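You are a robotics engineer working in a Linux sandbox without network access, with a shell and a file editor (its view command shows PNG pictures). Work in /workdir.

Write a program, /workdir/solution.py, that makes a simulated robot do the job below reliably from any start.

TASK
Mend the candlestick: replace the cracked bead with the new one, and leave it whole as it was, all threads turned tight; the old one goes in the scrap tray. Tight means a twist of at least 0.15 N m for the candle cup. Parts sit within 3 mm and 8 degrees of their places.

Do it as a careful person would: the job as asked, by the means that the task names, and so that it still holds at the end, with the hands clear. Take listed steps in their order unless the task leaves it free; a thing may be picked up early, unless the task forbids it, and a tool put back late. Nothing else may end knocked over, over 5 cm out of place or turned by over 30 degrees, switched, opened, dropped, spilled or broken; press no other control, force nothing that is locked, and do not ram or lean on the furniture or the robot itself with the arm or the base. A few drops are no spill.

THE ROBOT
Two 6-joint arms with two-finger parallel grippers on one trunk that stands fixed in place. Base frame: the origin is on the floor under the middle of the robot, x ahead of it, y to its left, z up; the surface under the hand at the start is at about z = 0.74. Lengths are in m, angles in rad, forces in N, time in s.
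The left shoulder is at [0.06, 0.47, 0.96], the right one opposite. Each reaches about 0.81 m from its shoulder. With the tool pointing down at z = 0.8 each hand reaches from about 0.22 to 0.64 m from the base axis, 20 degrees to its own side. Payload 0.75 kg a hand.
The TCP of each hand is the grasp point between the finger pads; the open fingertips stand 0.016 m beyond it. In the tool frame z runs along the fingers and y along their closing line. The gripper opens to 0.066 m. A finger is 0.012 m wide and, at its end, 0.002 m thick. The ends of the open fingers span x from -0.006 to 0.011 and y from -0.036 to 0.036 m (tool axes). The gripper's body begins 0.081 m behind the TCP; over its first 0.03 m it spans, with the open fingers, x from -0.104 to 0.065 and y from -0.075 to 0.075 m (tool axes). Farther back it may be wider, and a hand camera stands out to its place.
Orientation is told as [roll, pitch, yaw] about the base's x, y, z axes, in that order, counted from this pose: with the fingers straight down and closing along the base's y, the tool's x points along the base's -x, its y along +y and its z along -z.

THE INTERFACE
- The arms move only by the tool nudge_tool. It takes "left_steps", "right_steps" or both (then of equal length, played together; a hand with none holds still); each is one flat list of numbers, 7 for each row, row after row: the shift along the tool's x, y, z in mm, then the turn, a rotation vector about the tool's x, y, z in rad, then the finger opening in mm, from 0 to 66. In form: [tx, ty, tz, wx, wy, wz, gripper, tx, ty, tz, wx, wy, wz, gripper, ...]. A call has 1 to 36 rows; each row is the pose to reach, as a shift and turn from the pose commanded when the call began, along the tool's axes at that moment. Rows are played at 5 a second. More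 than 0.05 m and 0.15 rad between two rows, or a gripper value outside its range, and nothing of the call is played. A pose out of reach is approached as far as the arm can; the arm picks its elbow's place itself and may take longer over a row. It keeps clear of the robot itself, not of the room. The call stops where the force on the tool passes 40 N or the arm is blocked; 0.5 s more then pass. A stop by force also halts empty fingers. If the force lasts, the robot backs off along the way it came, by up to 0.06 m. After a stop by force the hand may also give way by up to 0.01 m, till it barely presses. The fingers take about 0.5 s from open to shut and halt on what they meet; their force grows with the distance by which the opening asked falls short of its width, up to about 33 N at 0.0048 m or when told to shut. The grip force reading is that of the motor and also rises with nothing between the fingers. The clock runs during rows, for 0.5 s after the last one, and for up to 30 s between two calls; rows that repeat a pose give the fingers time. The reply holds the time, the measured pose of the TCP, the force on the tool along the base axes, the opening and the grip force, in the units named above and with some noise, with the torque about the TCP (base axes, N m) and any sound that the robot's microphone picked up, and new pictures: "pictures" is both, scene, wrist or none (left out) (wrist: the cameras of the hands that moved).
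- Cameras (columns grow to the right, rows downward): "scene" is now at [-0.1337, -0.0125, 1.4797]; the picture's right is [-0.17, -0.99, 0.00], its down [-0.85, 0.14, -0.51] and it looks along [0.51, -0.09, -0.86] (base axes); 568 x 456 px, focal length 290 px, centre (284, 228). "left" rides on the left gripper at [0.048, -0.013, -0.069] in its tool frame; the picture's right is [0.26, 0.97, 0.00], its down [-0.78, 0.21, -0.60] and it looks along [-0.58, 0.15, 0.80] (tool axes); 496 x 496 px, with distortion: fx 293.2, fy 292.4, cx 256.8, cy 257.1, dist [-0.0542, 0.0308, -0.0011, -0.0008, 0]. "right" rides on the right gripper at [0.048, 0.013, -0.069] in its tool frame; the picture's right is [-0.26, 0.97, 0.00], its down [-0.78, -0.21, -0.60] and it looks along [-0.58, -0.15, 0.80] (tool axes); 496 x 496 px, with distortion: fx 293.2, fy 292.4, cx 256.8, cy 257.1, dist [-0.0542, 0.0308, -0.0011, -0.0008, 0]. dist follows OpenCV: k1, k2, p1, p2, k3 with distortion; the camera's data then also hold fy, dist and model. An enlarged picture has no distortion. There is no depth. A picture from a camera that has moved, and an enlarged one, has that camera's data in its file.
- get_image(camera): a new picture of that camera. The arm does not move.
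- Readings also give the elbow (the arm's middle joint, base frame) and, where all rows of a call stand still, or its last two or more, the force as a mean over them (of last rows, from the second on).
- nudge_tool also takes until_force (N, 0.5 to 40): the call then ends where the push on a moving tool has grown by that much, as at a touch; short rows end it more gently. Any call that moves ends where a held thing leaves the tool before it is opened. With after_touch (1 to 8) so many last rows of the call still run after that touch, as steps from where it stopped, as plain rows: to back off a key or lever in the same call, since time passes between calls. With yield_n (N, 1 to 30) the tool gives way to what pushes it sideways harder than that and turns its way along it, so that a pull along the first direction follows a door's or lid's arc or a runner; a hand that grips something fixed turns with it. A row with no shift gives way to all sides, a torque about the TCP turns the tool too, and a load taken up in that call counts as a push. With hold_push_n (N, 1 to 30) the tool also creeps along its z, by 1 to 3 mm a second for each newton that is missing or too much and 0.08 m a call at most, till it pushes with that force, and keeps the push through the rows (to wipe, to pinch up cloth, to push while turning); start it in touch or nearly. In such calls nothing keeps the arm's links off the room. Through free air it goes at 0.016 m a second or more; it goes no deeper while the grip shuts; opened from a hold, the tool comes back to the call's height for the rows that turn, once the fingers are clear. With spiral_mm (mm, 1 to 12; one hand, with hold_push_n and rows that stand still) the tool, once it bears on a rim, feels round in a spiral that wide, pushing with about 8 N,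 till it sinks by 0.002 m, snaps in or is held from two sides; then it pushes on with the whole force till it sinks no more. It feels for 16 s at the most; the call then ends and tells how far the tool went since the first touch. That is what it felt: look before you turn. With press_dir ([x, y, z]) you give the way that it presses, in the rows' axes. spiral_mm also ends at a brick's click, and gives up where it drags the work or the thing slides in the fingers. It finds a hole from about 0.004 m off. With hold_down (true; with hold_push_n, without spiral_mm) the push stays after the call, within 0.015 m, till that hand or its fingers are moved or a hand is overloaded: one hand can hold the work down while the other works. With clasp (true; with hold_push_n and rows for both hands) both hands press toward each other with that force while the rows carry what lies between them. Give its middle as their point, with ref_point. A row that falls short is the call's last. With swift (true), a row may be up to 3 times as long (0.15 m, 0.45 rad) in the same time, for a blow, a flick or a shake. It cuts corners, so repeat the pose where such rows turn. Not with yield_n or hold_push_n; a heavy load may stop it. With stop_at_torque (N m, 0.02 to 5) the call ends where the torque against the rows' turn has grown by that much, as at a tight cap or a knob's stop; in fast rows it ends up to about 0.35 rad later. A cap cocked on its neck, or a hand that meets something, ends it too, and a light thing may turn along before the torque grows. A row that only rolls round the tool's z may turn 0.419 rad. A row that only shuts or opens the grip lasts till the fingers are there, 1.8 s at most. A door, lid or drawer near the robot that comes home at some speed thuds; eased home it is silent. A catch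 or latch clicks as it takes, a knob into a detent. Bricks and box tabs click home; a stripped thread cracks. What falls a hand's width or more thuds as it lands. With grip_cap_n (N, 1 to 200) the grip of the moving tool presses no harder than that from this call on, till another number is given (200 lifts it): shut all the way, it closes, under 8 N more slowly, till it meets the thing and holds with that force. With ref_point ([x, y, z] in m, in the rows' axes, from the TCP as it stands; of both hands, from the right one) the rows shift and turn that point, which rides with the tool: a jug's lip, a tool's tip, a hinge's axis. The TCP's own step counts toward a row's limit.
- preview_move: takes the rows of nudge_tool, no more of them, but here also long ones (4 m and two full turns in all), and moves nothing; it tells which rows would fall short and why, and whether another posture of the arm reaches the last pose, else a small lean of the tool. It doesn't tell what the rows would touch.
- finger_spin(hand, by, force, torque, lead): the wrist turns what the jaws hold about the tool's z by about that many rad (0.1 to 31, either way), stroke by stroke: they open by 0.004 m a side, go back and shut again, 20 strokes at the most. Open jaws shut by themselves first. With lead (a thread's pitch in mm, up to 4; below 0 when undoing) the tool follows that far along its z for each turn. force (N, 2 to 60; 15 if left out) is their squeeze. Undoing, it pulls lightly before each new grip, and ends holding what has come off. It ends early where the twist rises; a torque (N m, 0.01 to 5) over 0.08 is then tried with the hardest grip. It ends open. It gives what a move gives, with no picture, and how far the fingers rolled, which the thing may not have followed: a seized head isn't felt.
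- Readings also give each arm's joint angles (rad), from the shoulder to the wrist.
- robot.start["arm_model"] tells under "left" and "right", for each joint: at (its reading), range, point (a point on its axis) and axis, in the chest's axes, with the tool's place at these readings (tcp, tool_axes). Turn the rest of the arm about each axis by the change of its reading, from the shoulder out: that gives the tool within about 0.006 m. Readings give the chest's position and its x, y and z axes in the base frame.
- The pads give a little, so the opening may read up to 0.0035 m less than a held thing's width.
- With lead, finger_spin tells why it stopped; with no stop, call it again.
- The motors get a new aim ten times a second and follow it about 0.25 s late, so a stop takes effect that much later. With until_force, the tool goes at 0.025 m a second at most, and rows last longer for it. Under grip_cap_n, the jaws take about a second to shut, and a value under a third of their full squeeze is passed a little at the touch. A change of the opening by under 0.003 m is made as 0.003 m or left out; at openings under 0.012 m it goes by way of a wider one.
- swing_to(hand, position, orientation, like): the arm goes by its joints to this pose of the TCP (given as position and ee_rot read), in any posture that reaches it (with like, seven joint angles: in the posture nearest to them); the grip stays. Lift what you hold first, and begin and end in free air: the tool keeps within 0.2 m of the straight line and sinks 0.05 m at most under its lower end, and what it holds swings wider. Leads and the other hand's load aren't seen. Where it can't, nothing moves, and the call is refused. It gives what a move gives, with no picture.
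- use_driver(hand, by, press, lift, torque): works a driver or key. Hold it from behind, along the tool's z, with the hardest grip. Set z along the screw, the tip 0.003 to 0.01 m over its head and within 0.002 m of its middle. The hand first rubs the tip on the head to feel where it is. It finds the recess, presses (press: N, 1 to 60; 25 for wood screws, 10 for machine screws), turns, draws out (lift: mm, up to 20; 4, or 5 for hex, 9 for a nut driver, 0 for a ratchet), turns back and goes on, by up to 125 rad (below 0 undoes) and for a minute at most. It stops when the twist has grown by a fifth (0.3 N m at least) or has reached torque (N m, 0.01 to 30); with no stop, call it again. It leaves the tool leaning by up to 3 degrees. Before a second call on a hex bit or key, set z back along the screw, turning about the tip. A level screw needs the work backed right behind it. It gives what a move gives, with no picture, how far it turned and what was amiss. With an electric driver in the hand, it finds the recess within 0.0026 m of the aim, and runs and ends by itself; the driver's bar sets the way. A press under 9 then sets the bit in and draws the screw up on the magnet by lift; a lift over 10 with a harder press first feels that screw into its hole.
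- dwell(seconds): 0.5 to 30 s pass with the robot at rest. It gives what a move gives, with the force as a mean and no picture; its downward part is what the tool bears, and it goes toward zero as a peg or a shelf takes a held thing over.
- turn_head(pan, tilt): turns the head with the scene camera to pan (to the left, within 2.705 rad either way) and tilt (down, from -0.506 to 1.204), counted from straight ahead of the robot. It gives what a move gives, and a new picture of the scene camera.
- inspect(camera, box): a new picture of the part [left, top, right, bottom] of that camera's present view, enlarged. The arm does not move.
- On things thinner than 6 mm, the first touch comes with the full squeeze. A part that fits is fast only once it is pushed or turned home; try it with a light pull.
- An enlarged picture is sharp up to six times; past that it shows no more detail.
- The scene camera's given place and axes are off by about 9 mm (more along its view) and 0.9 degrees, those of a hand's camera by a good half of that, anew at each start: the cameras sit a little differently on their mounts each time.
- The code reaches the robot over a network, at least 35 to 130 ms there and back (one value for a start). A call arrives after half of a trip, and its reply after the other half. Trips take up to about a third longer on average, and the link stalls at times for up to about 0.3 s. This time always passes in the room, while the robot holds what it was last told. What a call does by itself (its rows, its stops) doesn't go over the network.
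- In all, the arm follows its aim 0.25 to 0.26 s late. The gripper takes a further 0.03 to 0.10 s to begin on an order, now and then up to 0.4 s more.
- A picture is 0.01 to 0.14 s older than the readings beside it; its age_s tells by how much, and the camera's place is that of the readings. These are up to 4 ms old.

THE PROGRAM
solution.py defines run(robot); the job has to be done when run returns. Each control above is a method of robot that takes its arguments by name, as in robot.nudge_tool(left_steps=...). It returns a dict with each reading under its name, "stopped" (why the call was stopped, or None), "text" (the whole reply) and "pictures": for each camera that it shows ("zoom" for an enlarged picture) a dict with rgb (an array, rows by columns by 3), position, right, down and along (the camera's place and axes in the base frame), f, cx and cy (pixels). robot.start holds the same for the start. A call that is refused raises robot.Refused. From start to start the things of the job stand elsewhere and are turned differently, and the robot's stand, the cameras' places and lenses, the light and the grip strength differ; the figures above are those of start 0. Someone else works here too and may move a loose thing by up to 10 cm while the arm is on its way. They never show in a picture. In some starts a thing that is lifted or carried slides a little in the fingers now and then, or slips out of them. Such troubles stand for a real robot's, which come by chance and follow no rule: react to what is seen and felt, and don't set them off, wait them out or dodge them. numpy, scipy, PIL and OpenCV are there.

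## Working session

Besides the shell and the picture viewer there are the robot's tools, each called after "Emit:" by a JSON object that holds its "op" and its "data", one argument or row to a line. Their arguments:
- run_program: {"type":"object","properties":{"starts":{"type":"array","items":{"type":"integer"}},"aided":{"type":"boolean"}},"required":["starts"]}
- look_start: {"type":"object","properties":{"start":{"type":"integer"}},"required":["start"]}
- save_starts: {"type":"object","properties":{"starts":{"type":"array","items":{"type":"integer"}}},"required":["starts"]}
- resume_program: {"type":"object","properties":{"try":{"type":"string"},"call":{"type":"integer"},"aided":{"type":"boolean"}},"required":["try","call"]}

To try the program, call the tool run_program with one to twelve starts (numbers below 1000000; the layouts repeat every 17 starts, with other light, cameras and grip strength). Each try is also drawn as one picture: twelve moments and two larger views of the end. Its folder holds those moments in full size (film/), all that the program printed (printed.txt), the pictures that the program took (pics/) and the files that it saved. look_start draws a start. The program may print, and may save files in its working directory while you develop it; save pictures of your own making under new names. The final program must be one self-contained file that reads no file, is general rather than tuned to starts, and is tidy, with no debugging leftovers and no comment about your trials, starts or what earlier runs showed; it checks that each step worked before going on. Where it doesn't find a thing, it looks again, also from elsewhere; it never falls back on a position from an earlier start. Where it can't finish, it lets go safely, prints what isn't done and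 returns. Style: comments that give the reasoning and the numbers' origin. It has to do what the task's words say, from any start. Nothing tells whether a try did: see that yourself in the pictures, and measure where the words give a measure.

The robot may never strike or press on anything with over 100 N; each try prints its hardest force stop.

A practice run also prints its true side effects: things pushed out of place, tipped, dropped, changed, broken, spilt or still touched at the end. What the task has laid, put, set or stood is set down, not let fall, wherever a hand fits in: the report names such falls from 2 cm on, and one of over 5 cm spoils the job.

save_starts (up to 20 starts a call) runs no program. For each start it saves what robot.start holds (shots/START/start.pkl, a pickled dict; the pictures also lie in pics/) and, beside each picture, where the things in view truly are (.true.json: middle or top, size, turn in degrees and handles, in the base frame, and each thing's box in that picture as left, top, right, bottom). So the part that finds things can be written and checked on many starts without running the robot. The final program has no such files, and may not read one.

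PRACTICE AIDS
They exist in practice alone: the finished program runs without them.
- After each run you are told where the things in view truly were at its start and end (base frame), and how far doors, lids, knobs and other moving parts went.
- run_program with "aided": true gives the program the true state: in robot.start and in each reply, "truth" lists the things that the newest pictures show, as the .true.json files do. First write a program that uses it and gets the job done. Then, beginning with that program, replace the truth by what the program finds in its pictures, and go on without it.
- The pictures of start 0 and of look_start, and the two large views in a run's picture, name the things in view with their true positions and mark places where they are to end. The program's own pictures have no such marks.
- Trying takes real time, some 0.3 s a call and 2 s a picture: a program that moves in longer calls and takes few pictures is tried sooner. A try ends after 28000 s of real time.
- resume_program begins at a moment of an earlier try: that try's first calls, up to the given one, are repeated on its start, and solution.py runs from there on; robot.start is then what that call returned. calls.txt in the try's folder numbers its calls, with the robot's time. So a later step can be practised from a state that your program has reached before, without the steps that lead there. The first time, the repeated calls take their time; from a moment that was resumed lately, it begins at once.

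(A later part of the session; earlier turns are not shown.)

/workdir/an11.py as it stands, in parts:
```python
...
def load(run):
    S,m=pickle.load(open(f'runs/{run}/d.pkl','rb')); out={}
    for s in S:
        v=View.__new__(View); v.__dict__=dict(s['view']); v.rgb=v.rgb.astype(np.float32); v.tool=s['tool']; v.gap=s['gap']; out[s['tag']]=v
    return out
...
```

```bash
cd /workdir && for f in x2.py x3.py x4.py x5.py x7.py x8.py an11.py an12.py sh.py off.py; do echo "=== $f"; cat $f; done; ls runs; ls shots/0 shots/0/pics
```

```text
=== x2.py
def run(robot):
    link,R,L,C,board,head,fw=devsetup(robot)
    def T(names=('cup','foot','pan')):
        return truth(link.call('inspect',camera='right',box=[100,0,400,300]),names)
    P=lambda z,yaw: tool_pose(C+z*UP,head+yaw)
    hl=np.arctan2(*(C-L.chain.shoulder)[1::-1]); fl=np.array([np.cos(hl),np.sin(hl),0])
    R.move(tool_pose(C-0.15*fw+0.25*UP,head))
    for d,z,yaw,lean in ((0.16,0.23,0,0),(0.12,0.20,0.8,0),(0.14,0.17,-0.6,0.2),(0.18,0.12,0,0.8)):
        L.move(tool_pose(C-d*fl+z*UP,hl+yaw,lean)); v=L.look(board); log(v.sees_board,L.calibration.last)
    log('left fingers',L.find_fingers(),L.calibration.x[13:16])
    keep('side',L.look(board),L); keep('sidezoom',L.look(board,C+0.115*UP,0.04),L); keep('sidezoom2',L.look(board,C+0.05*UP,0.06),L)
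    R.move(P(0.19,0)); R.look(board)
    R.opening=40
    A=2.4
    log(R.settle(P(0.165,-A)),R.miss(P(0.165,-A))); keep('above',R.look(board),R)
    z=0.134
    for stroke in range(14):
        checkpoint(f's{stroke}',R,L,C=C,head=head,z=z)
        for k in range(8):
            R.move(P(z,-A),stride=0.01); e=R.pose()[:3,3]-C-z*UP; log('    e',e*1000)
            if np.hypot(*e[:2])<0.0006 and abs(e[2])<0.001: break
        R.grip(0,25); show(R,'gripped')
        z+=0.001*A/np.pi
        R.move(P(z,A),free=False); show(R,'turned'); T()
        R.grip(40)
        R.move(P(z,hl-head))
        keep(f'side{stroke}',L.look(board,C+0.115*UP,0.04),L); t=T()
        if t['candle cup']['tilt']>8: break
    checkpoint('end',R,L,C=C,head=head,z=z)
    dump(C=C)
=== x3.py
def run(robot):
    link,R,L,m=restore(robot,BLOB); C=m['C']; head=m['head']; board=frame(np.eye(3),C)
    def T(names):
        return truth(link.call('inspect',camera='right',box=[60,0,440,380]),names)
    def P(p,z,yaw=0):
        p=np.array([p[0],p[1],0.752+z]); G=tool_pose(p,R.heading(p)+yaw)
        return shifted(G,-0.003*G[:3,0])
    def shots(tag,p,z,r=0.035):
        q=np.array([p[0],p[1],0.752+z])
        keep(tag+'_R',R.look(board),R); keep(tag+'_Rz',R.look(board,q,r),R); keep(tag+'_Lz',L.look(board,q,r),L)
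    parts=[('cup',0.106,0.016,40,C+[-0.07,-0.09,0]),('pan',0.098,0.002,66,C+[-0.07,-0.15,0]),('collar',0.089,0.002,44,C+[-0.07,-0.21,0]),('cracked',0.063,0.004,48,C+[0.06,-0.18,0])]
    for name,bottom,tip,opening,park in parts:
        dz=tip+0.016
        R.grip(opening)
        R.move(P(C,0.16)); shots(name+'_above',C,bottom+0.01)
        R.settle(P(C,bottom+dz),stride=0.008); shots(name+'_around',C,bottom+0.01)
        R.grip(0,15); show(R,name+' gripped'); shots(name+'_gripped',C,bottom+0.01); T([name,'foot'])
        R.move(P(C,0.125+dz),stride=0.005,free=False); show(R,'lifted'); shots(name+'_lifted',C,0.12);  T([name,'foot'])
        floor=0.004 if name=='cracked' else 0
        R.move(P(park,0.125+dz),P(park,floor+dz+0.02)); R.look(board); R.settle(P(park,floor+dz+0.005)); show(R,'near'); T([name])
        R.move(P(park,floor+dz),stride=0.002,free=False); show(R,'down'); T([name])
        R.grip(opening); T([name])
        R.move(P(park,0.07)); keep(name+'_parked',R.look(board),R); keep(name+'_parkedz',R.look(board,park+0.01*UP,0.035),R); T([name])
        R.move(P(park,0.16))
        checkpoint(name,R,L,C=C,head=head)
    R.move(P(C,0.15)); shots('rod',C,0.095)
    checkpoint('bare',R,L,C=C,head=head)
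    dump(C=C)
=== x4.py
def run(robot):
    link,R,L,m=restore(robot,BLOB); C=m['C']; head=m['head']; board=frame(np.eye(3),C)
    lean=[0]
    def T(names):
        return truth(link.call('inspect',camera='right',box=[60,0,440,380]),names)
    def P(p,z,yaw=0):
        p=np.array([p[0],p[1],0.752+z]); G=tool_pose(p,R.heading(p)+yaw,lean[0])
        return shifted(G,-0.003*G[:3,0])
    def shots(tag,p,z,r=0.035,left=True):
        q=np.array([p[0],p[1],0.752+z])
        keep(tag+'_R',R.look(board),R); keep(tag+'_Rz',R.look(board,q,r),R)
        if left: keep(tag+'_Lz',L.look(board,q,r),L)
    hl=L.heading(C); fl=np.array([np.cos(hl),np.sin(hl),0]); side=L.pose()
    L.move(shifted(side,-0.12*fl+0.08*UP))
    parts=[('new',0.063,0.004,48,np.array([0.388,0.09,0.752])),('collar',0.089,0.002,44,np.array([0.311,-0.258,0.752])),('pan',0.098,0.002,66,np.array([0.310,-0.199,0.752])),('cup',0.106,0.016,40,np.array([0.31,-0.139,0.752]))]
    for name,bottom,tip,opening,park in parts:
        dz=tip+0.016; lean[0]=0.4 if name=='new' else 0
        R.grip(opening)
        R.move(P(park,0.15),P(park,0.07)); shots(name+'_over',park,0.01,left=False)
        R.settle(P(park,dz),stride=0.008)
        R.grip(0,15); show(R,name+' gripped'); T([name])
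        R.move(P(park,dz+0.01),stride=0.005); shots(name+'_held',park,0.02,left=False)
        R.move(P(park,0.135+dz),P(C,0.135+dz)); R.look(board)
        if name=='new': L.move(side)
        R.settle(P(C,0.117+dz)); show(R,'over rod'); T([name,'foot']); shots(name+'_overrod',C,0.12)
        R.move(P(C,max(bottom,0.105)+dz),stride=0.002,free=False); show(R,'on rod'); T([name,'foot'])
        R.move(P(C,bottom+dz-0.001),stride=0.004,free=False); show(R,'down'); T([name,'foot'])
        R.grip(opening); T([name]); shots(name+'_seated',C,bottom+0.01)
        R.move(P(C,0.16))
        checkpoint(name,R,L,C=C,head=head)
    z=0.137; A=2.4
    for stroke in range(4):
        R.settle(P(C,z,A),stride=0.01); R.grip(0,25); show(R,'gripped')
        z-=0.001*A/np.pi
        R.move(P(C,z-0.001,-A),free=False); show(R,'turned'); T(['cup','foot'])
        R.grip(40)
    checkpoint('nearly',R,L,C=C,head=head)
    dump(C=C)
=== x5.py
def run(robot):
    link,R,L,m=restore(robot,BLOB); C=m['C']; head=m['head']; board=frame(np.eye(3),C)
    lean=[0]
    def T(names):
        return truth(link.call('inspect',camera='right',box=[60,0,440,380]),names)
    def P(p,z,yaw=0):
        p=np.array([p[0],p[1],0.752+z]); G=tool_pose(p,R.heading(p)+yaw,lean[0])
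        return shifted(G,-0.003*G[:3,0])
    def shots(tag,p,z,r=0.035,left=True):
        q=np.array([p[0],p[1],0.752+z])
        keep(tag+'_R',R.look(board),R); keep(tag+'_Rz',R.look(board,q,r),R)
        if left: keep(tag+'_Lz',L.look(board,q,r),L)
    hl=L.heading(C); fl=np.array([np.cos(hl),np.sin(hl),0]); side=L.pose()
    parts=[('new',0.063,0.004,48,np.array([0.388,0.09,0.752])),('collar',0.089,0.002,44,np.array([0.311,-0.258,0.752])),('pan',0.098,0.002,66,np.array([0.310,-0.199,0.752])),('cup',0.106,0.016,40,np.array([0.338,-0.126,0.752]))]
    for name,bottom,tip,opening,park in parts[3:]:
        dz=tip+0.016; lean[0]=0.4 if name=='new' else 0
        R.grip(opening)
        R.move(P(park,0.15),P(park,0.07)); shots(name+'_over',park,0.01,left=False)
        R.settle(P(park,dz),stride=0.008)
        R.grip(0,15); show(R,name+' gripped'); T([name])
        R.move(P(park,dz+0.01),stride=0.005); shots(name+'_held',park,0.02,left=False)
        R.move(P(park,0.135+dz),P(C,0.135+dz)); R.look(board)
        if name=='new': L.move(side)
        R.settle(P(C,0.117+dz)); show(R,'over rod'); T([name,'foot']); shots(name+'_overrod',C,0.12)
        R.move(P(C,max(bottom,0.105)+dz),stride=0.002,free=False); show(R,'on rod'); T([name,'foot'])
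        R.move(P(C,bottom+dz-0.001),stride=0.004,free=False); show(R,'down'); T([name,'foot'])
        R.grip(opening); T([name]); shots(name+'_seated',C,bottom+0.01)
        R.move(P(C,0.16))
        checkpoint(name,R,L,C=C,head=head)
    z=0.137; A=2.4
    for stroke in range(4):
        R.settle(P(C,z,A),stride=0.01); R.grip(0,25); show(R,'gripped')
        z-=0.001*A/np.pi
        R.move(P(C,z-0.001,-A),free=False); show(R,'turned'); T(['cup','foot'])
        R.grip(40)
    checkpoint('nearly',R,L,C=C,head=head)
    for stroke in range(2):
        R.settle(P(C,z,A),stride=0.01); R.grip(0,30); show(R,'gripped')
        for a in np.arange(A-0.2,-A-0.01,-0.2):
            R.move(P(C,z-0.001,a),free=False); r=link.call('dwell',seconds=1.0)
            lag=(R.chain.joints(R.aim,R.joints())-R.joints())[5]
            t=truth(link.call('inspect',camera='right',box=[60,0,440,380]))
            log(f'a {a:.1f} Tz',r['right_wrist_torque'],'F',r['right_contact_force'],f'lag {lag*1000:.1f}','cup',t['candle cup']['yaw'],t['candle cup']['centre'][2],'foot',t['candlestick foot']['yaw'],t['candlestick foot']['centre'],[l for l in r['text'].split(chr(10)) if 'sound' in l or 'hear' in l])
            if t['candlestick foot']['yaw']<-130: break
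        R.grip(40); T(['cup','foot'])
        if t['candlestick foot']['yaw']<-130: break
    checkpoint('tight',R,L,C=C,head=head)
    dump(C=C)
=== x7.py
K=np.array([43,265,227,10.4,37,8.])
def run(robot):
    link,R,L,C,board,head,fw=devsetup(robot)
    def P(p,z,yaw=0):
        p=np.array([p[0],p[1],0.752+z]); G=tool_pose(p,R.heading(p)+yaw)
        return shifted(G,-0.001*G[:3,0])
    hl=L.heading(C); fl=np.array([np.cos(hl),np.sin(hl),0])
    R.move(tool_pose(C-0.15*fw+0.25*UP,head))
    for d,z,yaw,lean in ((0.16,0.23,0,0),(0.12,0.20,0.8,0),(0.14,0.17,-0.6,0.2),(0.15,0.15,0.4,0.3)):
        L.move(tool_pose(C-d*fl+z*UP,hl+yaw,lean)); v=L.look(board)
    log('left fingers',L.find_fingers())
    hl+=0.7; fl=np.array([np.cos(hl),np.sin(hl),0])
    def tip(r,z):
        G=tool_pose(C-r*fl+z*UP,hl,0.85)@frame(turn(UP*np.pi/2),np.zeros(3))
        return G@frame(np.eye(3),[-0.0037,0,-0.016])
    L.opening=0; L.move(tip(0.10,0.12))
    L.move(tip(0.07,0.06)); keep('l1',L.look(board),L); L.settle(tip(0.034,0.02),0.001,0.002); keep('l2',L.look(board),L)
    def press(H,G,F,**o):
        q=H.calibration.joints(G,H.joints())
        dq=H.chain.jacobian(q)[1].T@np.array([0,0,-F,0,0,0])/K
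        a=H.command_for(q+dq,np.sign(dq)*[0,1,1,0,1,0])
        return H.play([between(H.aim,a,s,0) for s in (0.25,0.5,0.75,1,1)],**o)
    L.move(tip(0.034,0.008),stride=0.002,free=False); show(L,'touch'); log(apply(L.pose(),[0.0037,0,0.016])-C)
    press(L,tip(0.034,0.008),10); show(L,'pressed'); log(apply(L.pose(),[0.0037,0,0.016])-C); keep('l3',L.look(board),L)
    def read(tag,pic=True):
        r=link.now; q=R.joints()
        lag=(R.chain.joints(R.aim,q)-q)
        s=''
        if pic:
            t=truth(link.call('inspect',camera='right',box=[60,0,440,380])); s=('cup',t['candle cup']['yaw'],'foot',t['candlestick foot']['yaw'],'rel',(t['candle cup']['yaw']-t['candlestick foot']['yaw']+180)%360-180)
        log(tag,'F',r['right_contact_force'],'Tz',r['right_wrist_torque'][2],f'lag {lag[5]*1000:.0f} z {R.pose()[2,3]*1000:.1f} yaw {np.degrees(R.yaw(R.pose())-head):.1f}',s,r['stopped'] or '',[l for l in r['text'].split(chr(10)) if 'sound' in l or 'hear' in l or 'crack' in l])
    z=0.134
    R.opening=40; R.move(P(C,0.19)); R.look(board); R.settle(P(C,0.16)); R.settle(P(C,z),stride=0.01); R.grip(0,200); read('gripped')
    keep('scene',link.picture('scene',[150,130,350,330]))
    checkpoint('held',R,L,C=C,head=head)
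    def sweep(a0,a1,step):
        for a in np.arange(a0,a1,step)+step:
            R.move(P(C,z,a),free=False); read(f'a {np.degrees(a):.1f}')
        return a
    a=sweep(0,0.3,0.03); log('tighten'); a=sweep(a,-0.8,-0.05); log('loosen'); a=sweep(a,0.2,0.05)
    show(L,'left')
    dump(C=C)
=== x8.py
K=np.array([43,265,227,10.4,37,8.])
def run(robot):
    link,R,L,m=restore(robot,BLOB); C=m['C']; head=m['head']; board=frame(np.eye(3),C)
    def P(p,z,yaw=0):
        p=np.array([p[0],p[1],0.752+z]); G=tool_pose(p,R.heading(p)+yaw)
        return shifted(G,-0.001*G[:3,0])
    def read(tag,pic=True):
        r=link.now; q=R.joints()
        lag=(R.chain.joints(R.aim,q)-q)
        s=''
        if pic:
            t=truth(link.call('inspect',camera='right',box=[60,0,440,380])); s=('foot',t['candlestick foot']['yaw'],'rel',(t['candle cup']['yaw']-t['candlestick foot']['yaw']+180)%360-180,'pan',t['drip pan']['yaw'],t['drip pan']['centre'][2],t['candle cup']['centre'][2])
        log(tag,'Fz',r['right_contact_force'][2],'Tz',r['right_wrist_torque'][2],f'lag {lag[5]*1000:.0f} z {R.pose()[2,3]*1000:.1f} yaw {np.degrees(R.yaw(R.pose())-head):.1f}',*s,r['stopped'] or '',[l for l in r['text'].split(chr(10)) if 'sound' in l or 'hear' in l or 'crack' in l] or '')
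        return lag[5]
    z=0.134
    def sweep(a0,a1,step,count=99):
        n=0; k=0
        for a in np.arange(a0,a1,step)+step:
            R.move(P(C,z,a),free=False); k+=1
            big=abs((R.chain.joints(R.aim,R.joints())-R.joints())[5])>0.013
            n+=abs(read(f'a {np.degrees(a):.1f}',big or k%5==0))>0.022
            if n>=count: return a,True
        return a,False
    R.move(P(C,z-0.0005,-2.0),free=False); read('pre')
    for stroke in range(3):
        R.grip(40); R.settle(P(C,z,2.4)); R.grip(0,200)
        log('tighten'); a,hit=sweep(2.4,-2.4,-0.12,6)
        if hit: break
    checkpoint('seated',R,L,C=C,head=head,a=a)
    log('loosen'); a,_=sweep(a,a+0.6,0.04); log('tighten'); a,_=sweep(a,a-1.2,-0.06,8)
    dump(C=C)
=== an11.py
exec(open('/workdir/off.py').read())
def load(run):
    S,m=pickle.load(open(f'runs/{run}/d.pkl','rb')); out={}
    for s in S:
        v=View.__new__(View); v.__dict__=dict(s['view']); v.rgb=v.rgb.astype(np.float32); v.tool=s['tool']; v.gap=s['gap']; out[s['tag']]=v
    return out
def plane(v,C,r0,z0,z1,k=16,grid=5):
    d=unit((v.pose[:3,3]-C)*[1,1,0]); side=np.cross(UP,d)
    rs=np.arange(-r0*k,r0*k)/k; zs=z1-np.arange((z1-z0)*k)/k
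    P=C+rs[None,:,None]*side/1000+zs[:,None,None]*UP/1000
    im=np.nan_to_num(v.colours(v.project(P))); im=(255*(im/255)**0.7).astype(np.uint8).copy()
    for r in range(-r0,r0):
        if r%grid==0: x=int((r+r0)*k); im[::4,x]=(0,255,255) if r else (255,0,0); cv2.putText(im,str(r),(x+2,12),0,0.4,(255,255,0))
    for z in range(z0,z1):
        if z%grid==0 and z>z0: y=int((z1-z)*k); im[y,::4]=(0,255,255); cv2.putText(im,str(z),(2,y-2),0,0.4,(255,255,0))
    return im
if __name__=='__main__':
    A=load('011_start1'); C=np.array([0.38,-0.048,0.752])
    print(A['sidezoom'].pose)
    tile([plane(A['sidezoom'],C,35,80,145,k=14),plane(A['sidezoom2'],C,48,-5,100,k=10)],2)
=== an12.py
exec(open('/workdir/an11.py').read().split("if __name__")[0])
A=load('012_start1'); B=load('014_start1'); D=load('011_start1'); E=load('008_start1')
def fitc(v,c,r,z,reach=(12,6,3),rule=any_edge):
    res={}
    def cam(x):  # x,y,scale
        T=v.pose.copy(); T[:3,3]=(T[:3,3]-c-[x[0],x[1],z])/(1+x[2]); return T
    x,cov,met=fit_edges(v,lambda e:circle(r,0,120),cam,np.zeros(3),np.diag([0.001,0.001,0.03])**2,reach,rule)
    ray=unit(c+z*UP-v.pose[:3,3]); 
    print(f'   r {r*1000:.1f}->{r*(1+x[2])*1000:.2f} z {z*1000:.1f} xy {x[:2]*1000} met {met.mean():.2f} slope {ray[:2]/-ray[2]} dist {np.linalg.norm(c+z*UP-v.pose[:3,3]):.3f}')
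C=np.array([0.381,-0.0485,0.752])
for name,v,c,circles in [
 ('cup on rod',E['cupzoom'],np.array([0.38,-0.048,0.752+0.102]),[(14.5,38),(10.6,38),(10.6,18),(28,7),(26.8,7)]),
 ('cup parked',A['cup_parkedz'],np.array([0.310,-0.139,0.752]),[(14.5,38),(10.6,38)]),
 ('pan above',A['pan_above_Rz'],C+0.098*UP,[(28,11),(26.8,11),(26.8,6),(12,4),(4.5,4),(2,15)]),
 ('pan around',A['pan_around_Rz'],C+0.098*UP,[(28,11),(26.8,11),(26.8,6),(12,4),(4.5,4),(2,15)]),
 ('pan parked',A['pan_parkedz'],np.array([0.310,-0.199,0.752]),[(28,11),(26.8,11),(26.8,6),(12,4),(4.5,4),(3.5,3),(3.5,1)]),
 ('collar parked',A['collar_parkedz'],np.array([0.311,-0.258,0.752]),[(13.2,7.7),(4.5,9)]),
 ('rod',A['rod_Rz'],C,[(2,113),(42,3),(43,4),(38,6),(13,24)]),
 ('bead above',A['cracked_above_Rz'],C+0.063*UP,[(4.7,26),(2,50),(42,-60),(38,-57),(13,-39)]),
 ]:
    print(name)
    for r,z in circles: fitc(v,c,r/1000,z/1000)
def top(v,c,z,r0,k=12):
    g=np.arange(-r0*k,r0*k)/k/1000; P=c+z*UP+np.stack([*np.meshgrid(g,-g),0*g+0*g[:,None]],-1)
    im=np.nan_to_num(v.colours(v.project(P))); im=(255*(im/255)**0.7).astype(np.uint8).copy()
    for r in range(5,r0,5): cv2.circle(im,(r0*k,r0*k),r*k,(0,255,255),1)
    return im
tile([plane(B['new_overrod_Lz'],np.array([0.381,-0.047,0.752]),25,100,145,k=14),plane(A['pan_lifted_Lz'],np.array([0.381,-0.049,0.752]),32,105,140,k=14),plane(A['collar_lifted_Lz'],C,25,100,140,k=14),plane(A['cracked_above_Lz'],C,25,50,100,k=14)],2)
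=== sh.py
import sys
exec(open('/workdir/off.py').read())
S,more=pickle.load(open(sys.argv[1]+'/d.pkl','rb')); cols=int(sys.argv[2]); size=int(sys.argv[3]); tags=sys.argv[4:]
if not tags: print([s['tag'] for s in S]); sys.exit()
ims=[]
for t in tags:
    for s in S:
        if s['tag']==t:
            im=cv2.resize(s['view']['rgb'],(size,int(size*s['view']['rgb'].shape[0]/s['view']['rgb'].shape[1])),interpolation=cv2.INTER_CUBIC); cv2.putText(im,t,(5,18),0,0.6,(255,255,0),1); ims.append(im)
tile(ims,cols)
=== off.py
# offline helpers
import pickle,sys,glob,json
for f in ['a_base','b_view','c_calib']: exec(open(f'/workdir/src/{f}.py').read())
np.set_printoptions(precision=4, suppress=True, linewidth=170)
def read_pose(now,side): return frame(Rotation.from_euler("xyz", now[side + "_ee_rot"]).as_matrix() @ TOOL_DOWN, now[side + "_position"])
def draw(img,uv,col=(255,0,255),k=1,r=12):
    for u in uv:
        if np.all(np.abs(u)<1e4): cv2.circle(img,(int(round((u[0]+.5)*k*16-8)),int(round((u[1]+.5)*k*16-8))),r,col,-1,cv2.LINE_AA,4)
def tile(imgs,cols,path='/workdir/m.png',size=None):
    if size: imgs=[cv2.resize(i,(size,int(size*i.shape[0]/i.shape[1])),interpolation=cv2.INTER_AREA) for i in imgs]
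    h=max(i.shape[0] for i in imgs); w=max(i.shape[1] for i in imgs)
    W=np.zeros((h*((len(imgs)+cols-1)//cols),w*cols,3),np.uint8)
    for k,i in enumerate(imgs): W[(k//cols)*h:(k//cols)*h+i.shape[0],(k%cols)*w:(k%cols)*w+i.shape[1]]=i
    cv2.imwrite(path,W[...,::-1])
002_start0
003_start1
004_start1
005_start1
006_start1
006_start7
007_start1
007_start19
007_start7
008_start1
009_start1
010_start1
011_start1
012_start1
013_start1
014_start1
015_start1
016_start1
017_start1
018_start1
019_start1
020_start1
shots/0:
pics
start.pkl

shots/0/pics:
000_left.json
000_left.png
000_left.true.json
000_right.json
000_right.png
000_right.true.json
000_scene.json
000_scene.png
000_scene.true.json
```

View /workdir/start0/pics/000_scene.png

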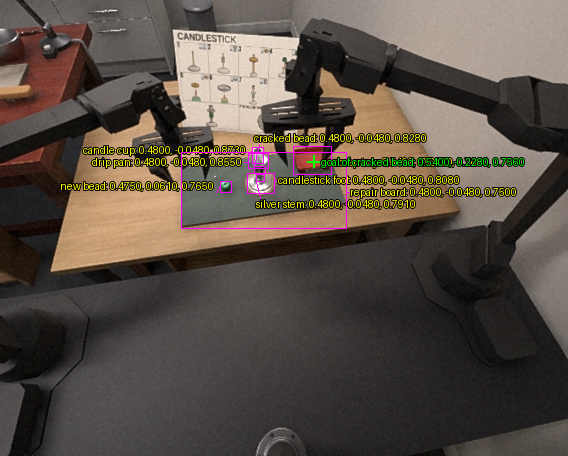

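```bash
cd /workdir && python3 -c "
import json
d=json.load(open('shots/1/pics/000_scene.true.json'))
for t in (d if isinstance(d,list) else d.get('things',d)): print(t)
"; for r in 008 011 012 014 015 018; do python3 sh.py runs/${r}_start1 1 1; done; python3 sh.py runs/012_start1 4 400 cup_above_R cup_lifted_R cup_parked pan_above_R pan_lifted_R pan_parked collar_above_R collar_lifted_R collar_parked cracked_above_R cracked_lifted_R cracked_parked
```

```text
{'name': 'silver stem', 'centre': [0.38, -0.048, 0.791], 'size': [0.023, 0.023, 0.03], 'yaw': -90.0, 'tilt': 0, 'foot_top_z': [0.776, 0.806], 'box': [234, 245, 241, 251]}
{'name': 'gilt collar', 'centre': [0.38, -0.048, 0.81], 'size': [0.027, 0.027, 0.009], 'yaw': -90.0, 'tilt': 0, 'foot_top_z': [0.806, 0.815]}
{'name': 'new bead', 'centre': [0.388, 0.09, 0.765], 'size': [0.032, 0.032, 0.026], 'yaw': 30.0, 'tilt': 0, 'foot_top_z': [0.752, 0.778], 'box': [195, 254, 205, 264]}
{'name': 'drip pan', 'centre': [0.38, -0.048, 0.855], 'size': [0.056, 0.056, 0.011], 'yaw': -90.0, 'tilt': 0, 'foot_top_z': [0.85, 0.861], 'box': [226, 229, 243, 242]}
{'name': 'candle cup', 'centre': [0.38, -0.048, 0.873], 'size': [0.027, 0.027, 0.038], 'yaw': -90.0, 'tilt': 0, 'foot_top_z': [0.854, 0.892], 'box': [228, 226, 238, 238]}
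{'name': 'cracked bead', 'centre': [0.38, -0.048, 0.828], 'size': [0.032, 0.032, 0.026], 'yaw': -90.0, 'tilt': 0, 'foot_top_z': [0.815, 0.841]}
{'name': 'candle scrap', 'top': [0.44, -0.228, 0.756], 'size': [0.104, 0.084], 'yaw': -90.0}
{'name': 'candlestick foot', 'centre': [0.38, -0.048, 0.808], 'size': [0.084, 0.084, 0.113], 'yaw': -90.0, 'tilt': 0, 'foot_top_z': [0.752, 0.865], 'box': [227, 243, 250, 262]}
{'name': 'repair board', 'centre': [0.38, -0.048, 0.75], 'size': [0.5, 0.24, 0.02], 'yaw': -90.0, 'tilt': 0, 'foot_top_z': [0.74, 0.76], 'box': [167, 215, 312, 304]}
{'name': 'scrap tray', 'centre': [0.44, -0.228, 0.766], 'size': [0.11, 0.09, 0.028], 'yaw': -90.0, 'tilt': 0, 'foot_top_z': [0.752, 0.78], 'box': [263, 214, 294, 239]}
['above', 'cupzoom', 'gripped', 'end']
['side', 'sidezoom', 'sidezoom2', 'above', 'side0', 'side1', 'side2', 'side3', 'side4', 'side5', 'side6', 'side7', 'side8', 'side9', 'side10', 'side11', 'side12', 'side13']
['cup_above_R', 'cup_above_Rz', 'cup_above_Lz', 'cup_around_R', 'cup_around_Rz', 'cup_around_Lz', 'cup_gripped_R', 'cup_gripped_Rz', 'cup_gripped_Lz', 'cup_lifted_R', 'cup_lifted_Rz', 'cup_lifted_Lz', 'cup_parked', 'cup_parkedz', 'pan_above_R', 'pan_above_Rz', 'pan_above_Lz', 'pan_around_R', 'pan_around_Rz', 'pan_around_Lz', 'pan_gripped_R', 'pan_gripped_Rz', 'pan_gripped_Lz', 'pan_lifted_R', 'pan_lifted_Rz', 'pan_lifted_Lz', 'pan_parked', 'pan_parkedz', 'collar_above_R', 'collar_above_Rz', 'collar_above_Lz', 'collar_around_R', 'collar_around_Rz', 'collar_around_Lz', 'collar_gripped_R', 'collar_gripped_Rz', 'collar_gripped_Lz', 'collar_lifted_R', 'collar_lifted_Rz', 'collar_lifted_Lz', 'collar_parked', 'collar_parkedz', 'cracked_above_R', 'cracked_above_Rz', 'cracked_above_Lz', 'cracked_around_R', 'cracked_around_Rz', 'cracked_around_Lz',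 'cracked_gripped_R', 'cracked_gripped_Rz', 'cracked_gripped_Lz', 'cracked_lifted_R', 'cracked_lifted_Rz', 'cracked_lifted_Lz', 'cracked_parked', 'cracked_parkedz', 'rod_R', 'rod_Rz', 'rod_Lz']
['new_over_R', 'new_over_Rz', 'new_held_R', 'new_held_Rz', 'new_overrod_R', 'new_overrod_Rz', 'new_overrod_Lz', 'new_seated_R', 'new_seated_Rz', 'new_seated_Lz', 'collar_over_R', 'collar_over_Rz', 'collar_held_R', 'collar_held_Rz', 'collar_overrod_R', 'collar_overrod_Rz', 'collar_overrod_Lz', 'collar_seated_R', 'collar_seated_Rz', 'collar_seated_Lz', 'pan_over_R', 'pan_over_Rz', 'pan_held_R', 'pan_held_Rz', 'pan_overrod_R', 'pan_overrod_Rz', 'pan_overrod_Lz', 'pan_seated_R', 'pan_seated_Rz', 'pan_seated_Lz', 'cup_over_R', 'cup_over_Rz', 'cup_held_R', 'cup_held_Rz', 'cup_overrod_R', 'cup_overrod_Rz', 'cup_overrod_Lz', 'cup_seated_R', 'cup_seated_Rz', 'cup_seated_Lz']
['cup_over_R', 'cup_over_Rz', 'cup_held_R', 'cup_held_Rz', 'cup_overrod_R', 'cup_overrod_Rz', 'cup_overrod_Lz', 'cup_seated_R', 'cup_seated_Rz', 'cup_seated_Lz']
['l1', 'l2', 'l3', 'scene']
```

View /workdir/m.png

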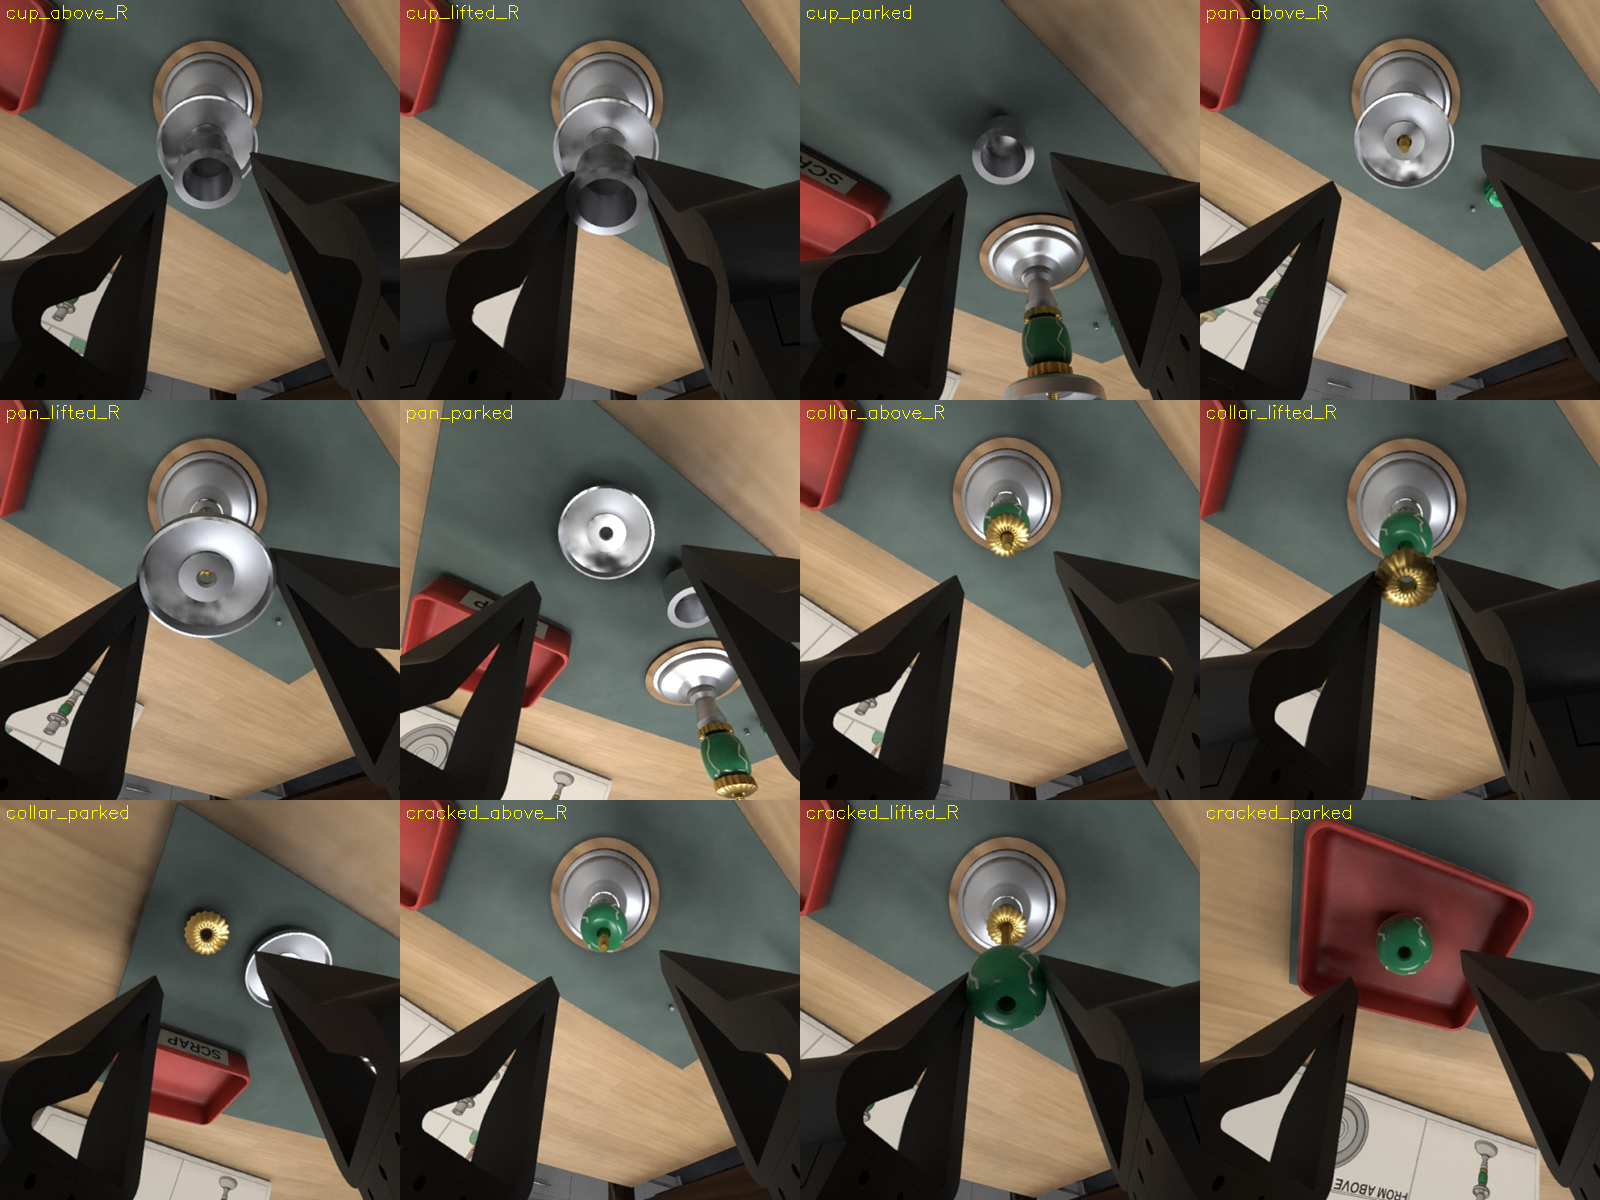

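```bash
cd /workdir && python3 sh.py runs/014_start1 4 400 new_over_R new_over_Rz new_held_R new_overrod_R new_seated_R new_seated_Rz collar_over_Rz collar_held_Rz pan_over_Rz pan_held_Rz pan_overrod_R pan_seated_Rz && cp m.png m1.png && python3 - <<'E'
import pickle,glob,json,numpy as np
for s in range(17):
    d=json.load(open(f'/workdir/shots/{s}/pics/000_scene.true.json')); T={t['name']:t for t in d}
    st=pickle.load(open(f'/workdir/shots/{s}/start.pkl','rb'))
    c=np.array(T['candlestick foot']['centre']); b=np.array(T['new bead']['centre']) if 'new bead' in T else None
    print(s,c[:2],None if b is None else np.round((b-c)[:2],3),T['repair board']['yaw'],st['chest position'],st['head pan, tilt'])
print(st['arm_model']['right']['range'])
E
```

```text
Traceback (most recent call last):
  File "<stdin>", line 3, in <module>
TypeError: string indices must be integers, not 'str'
```

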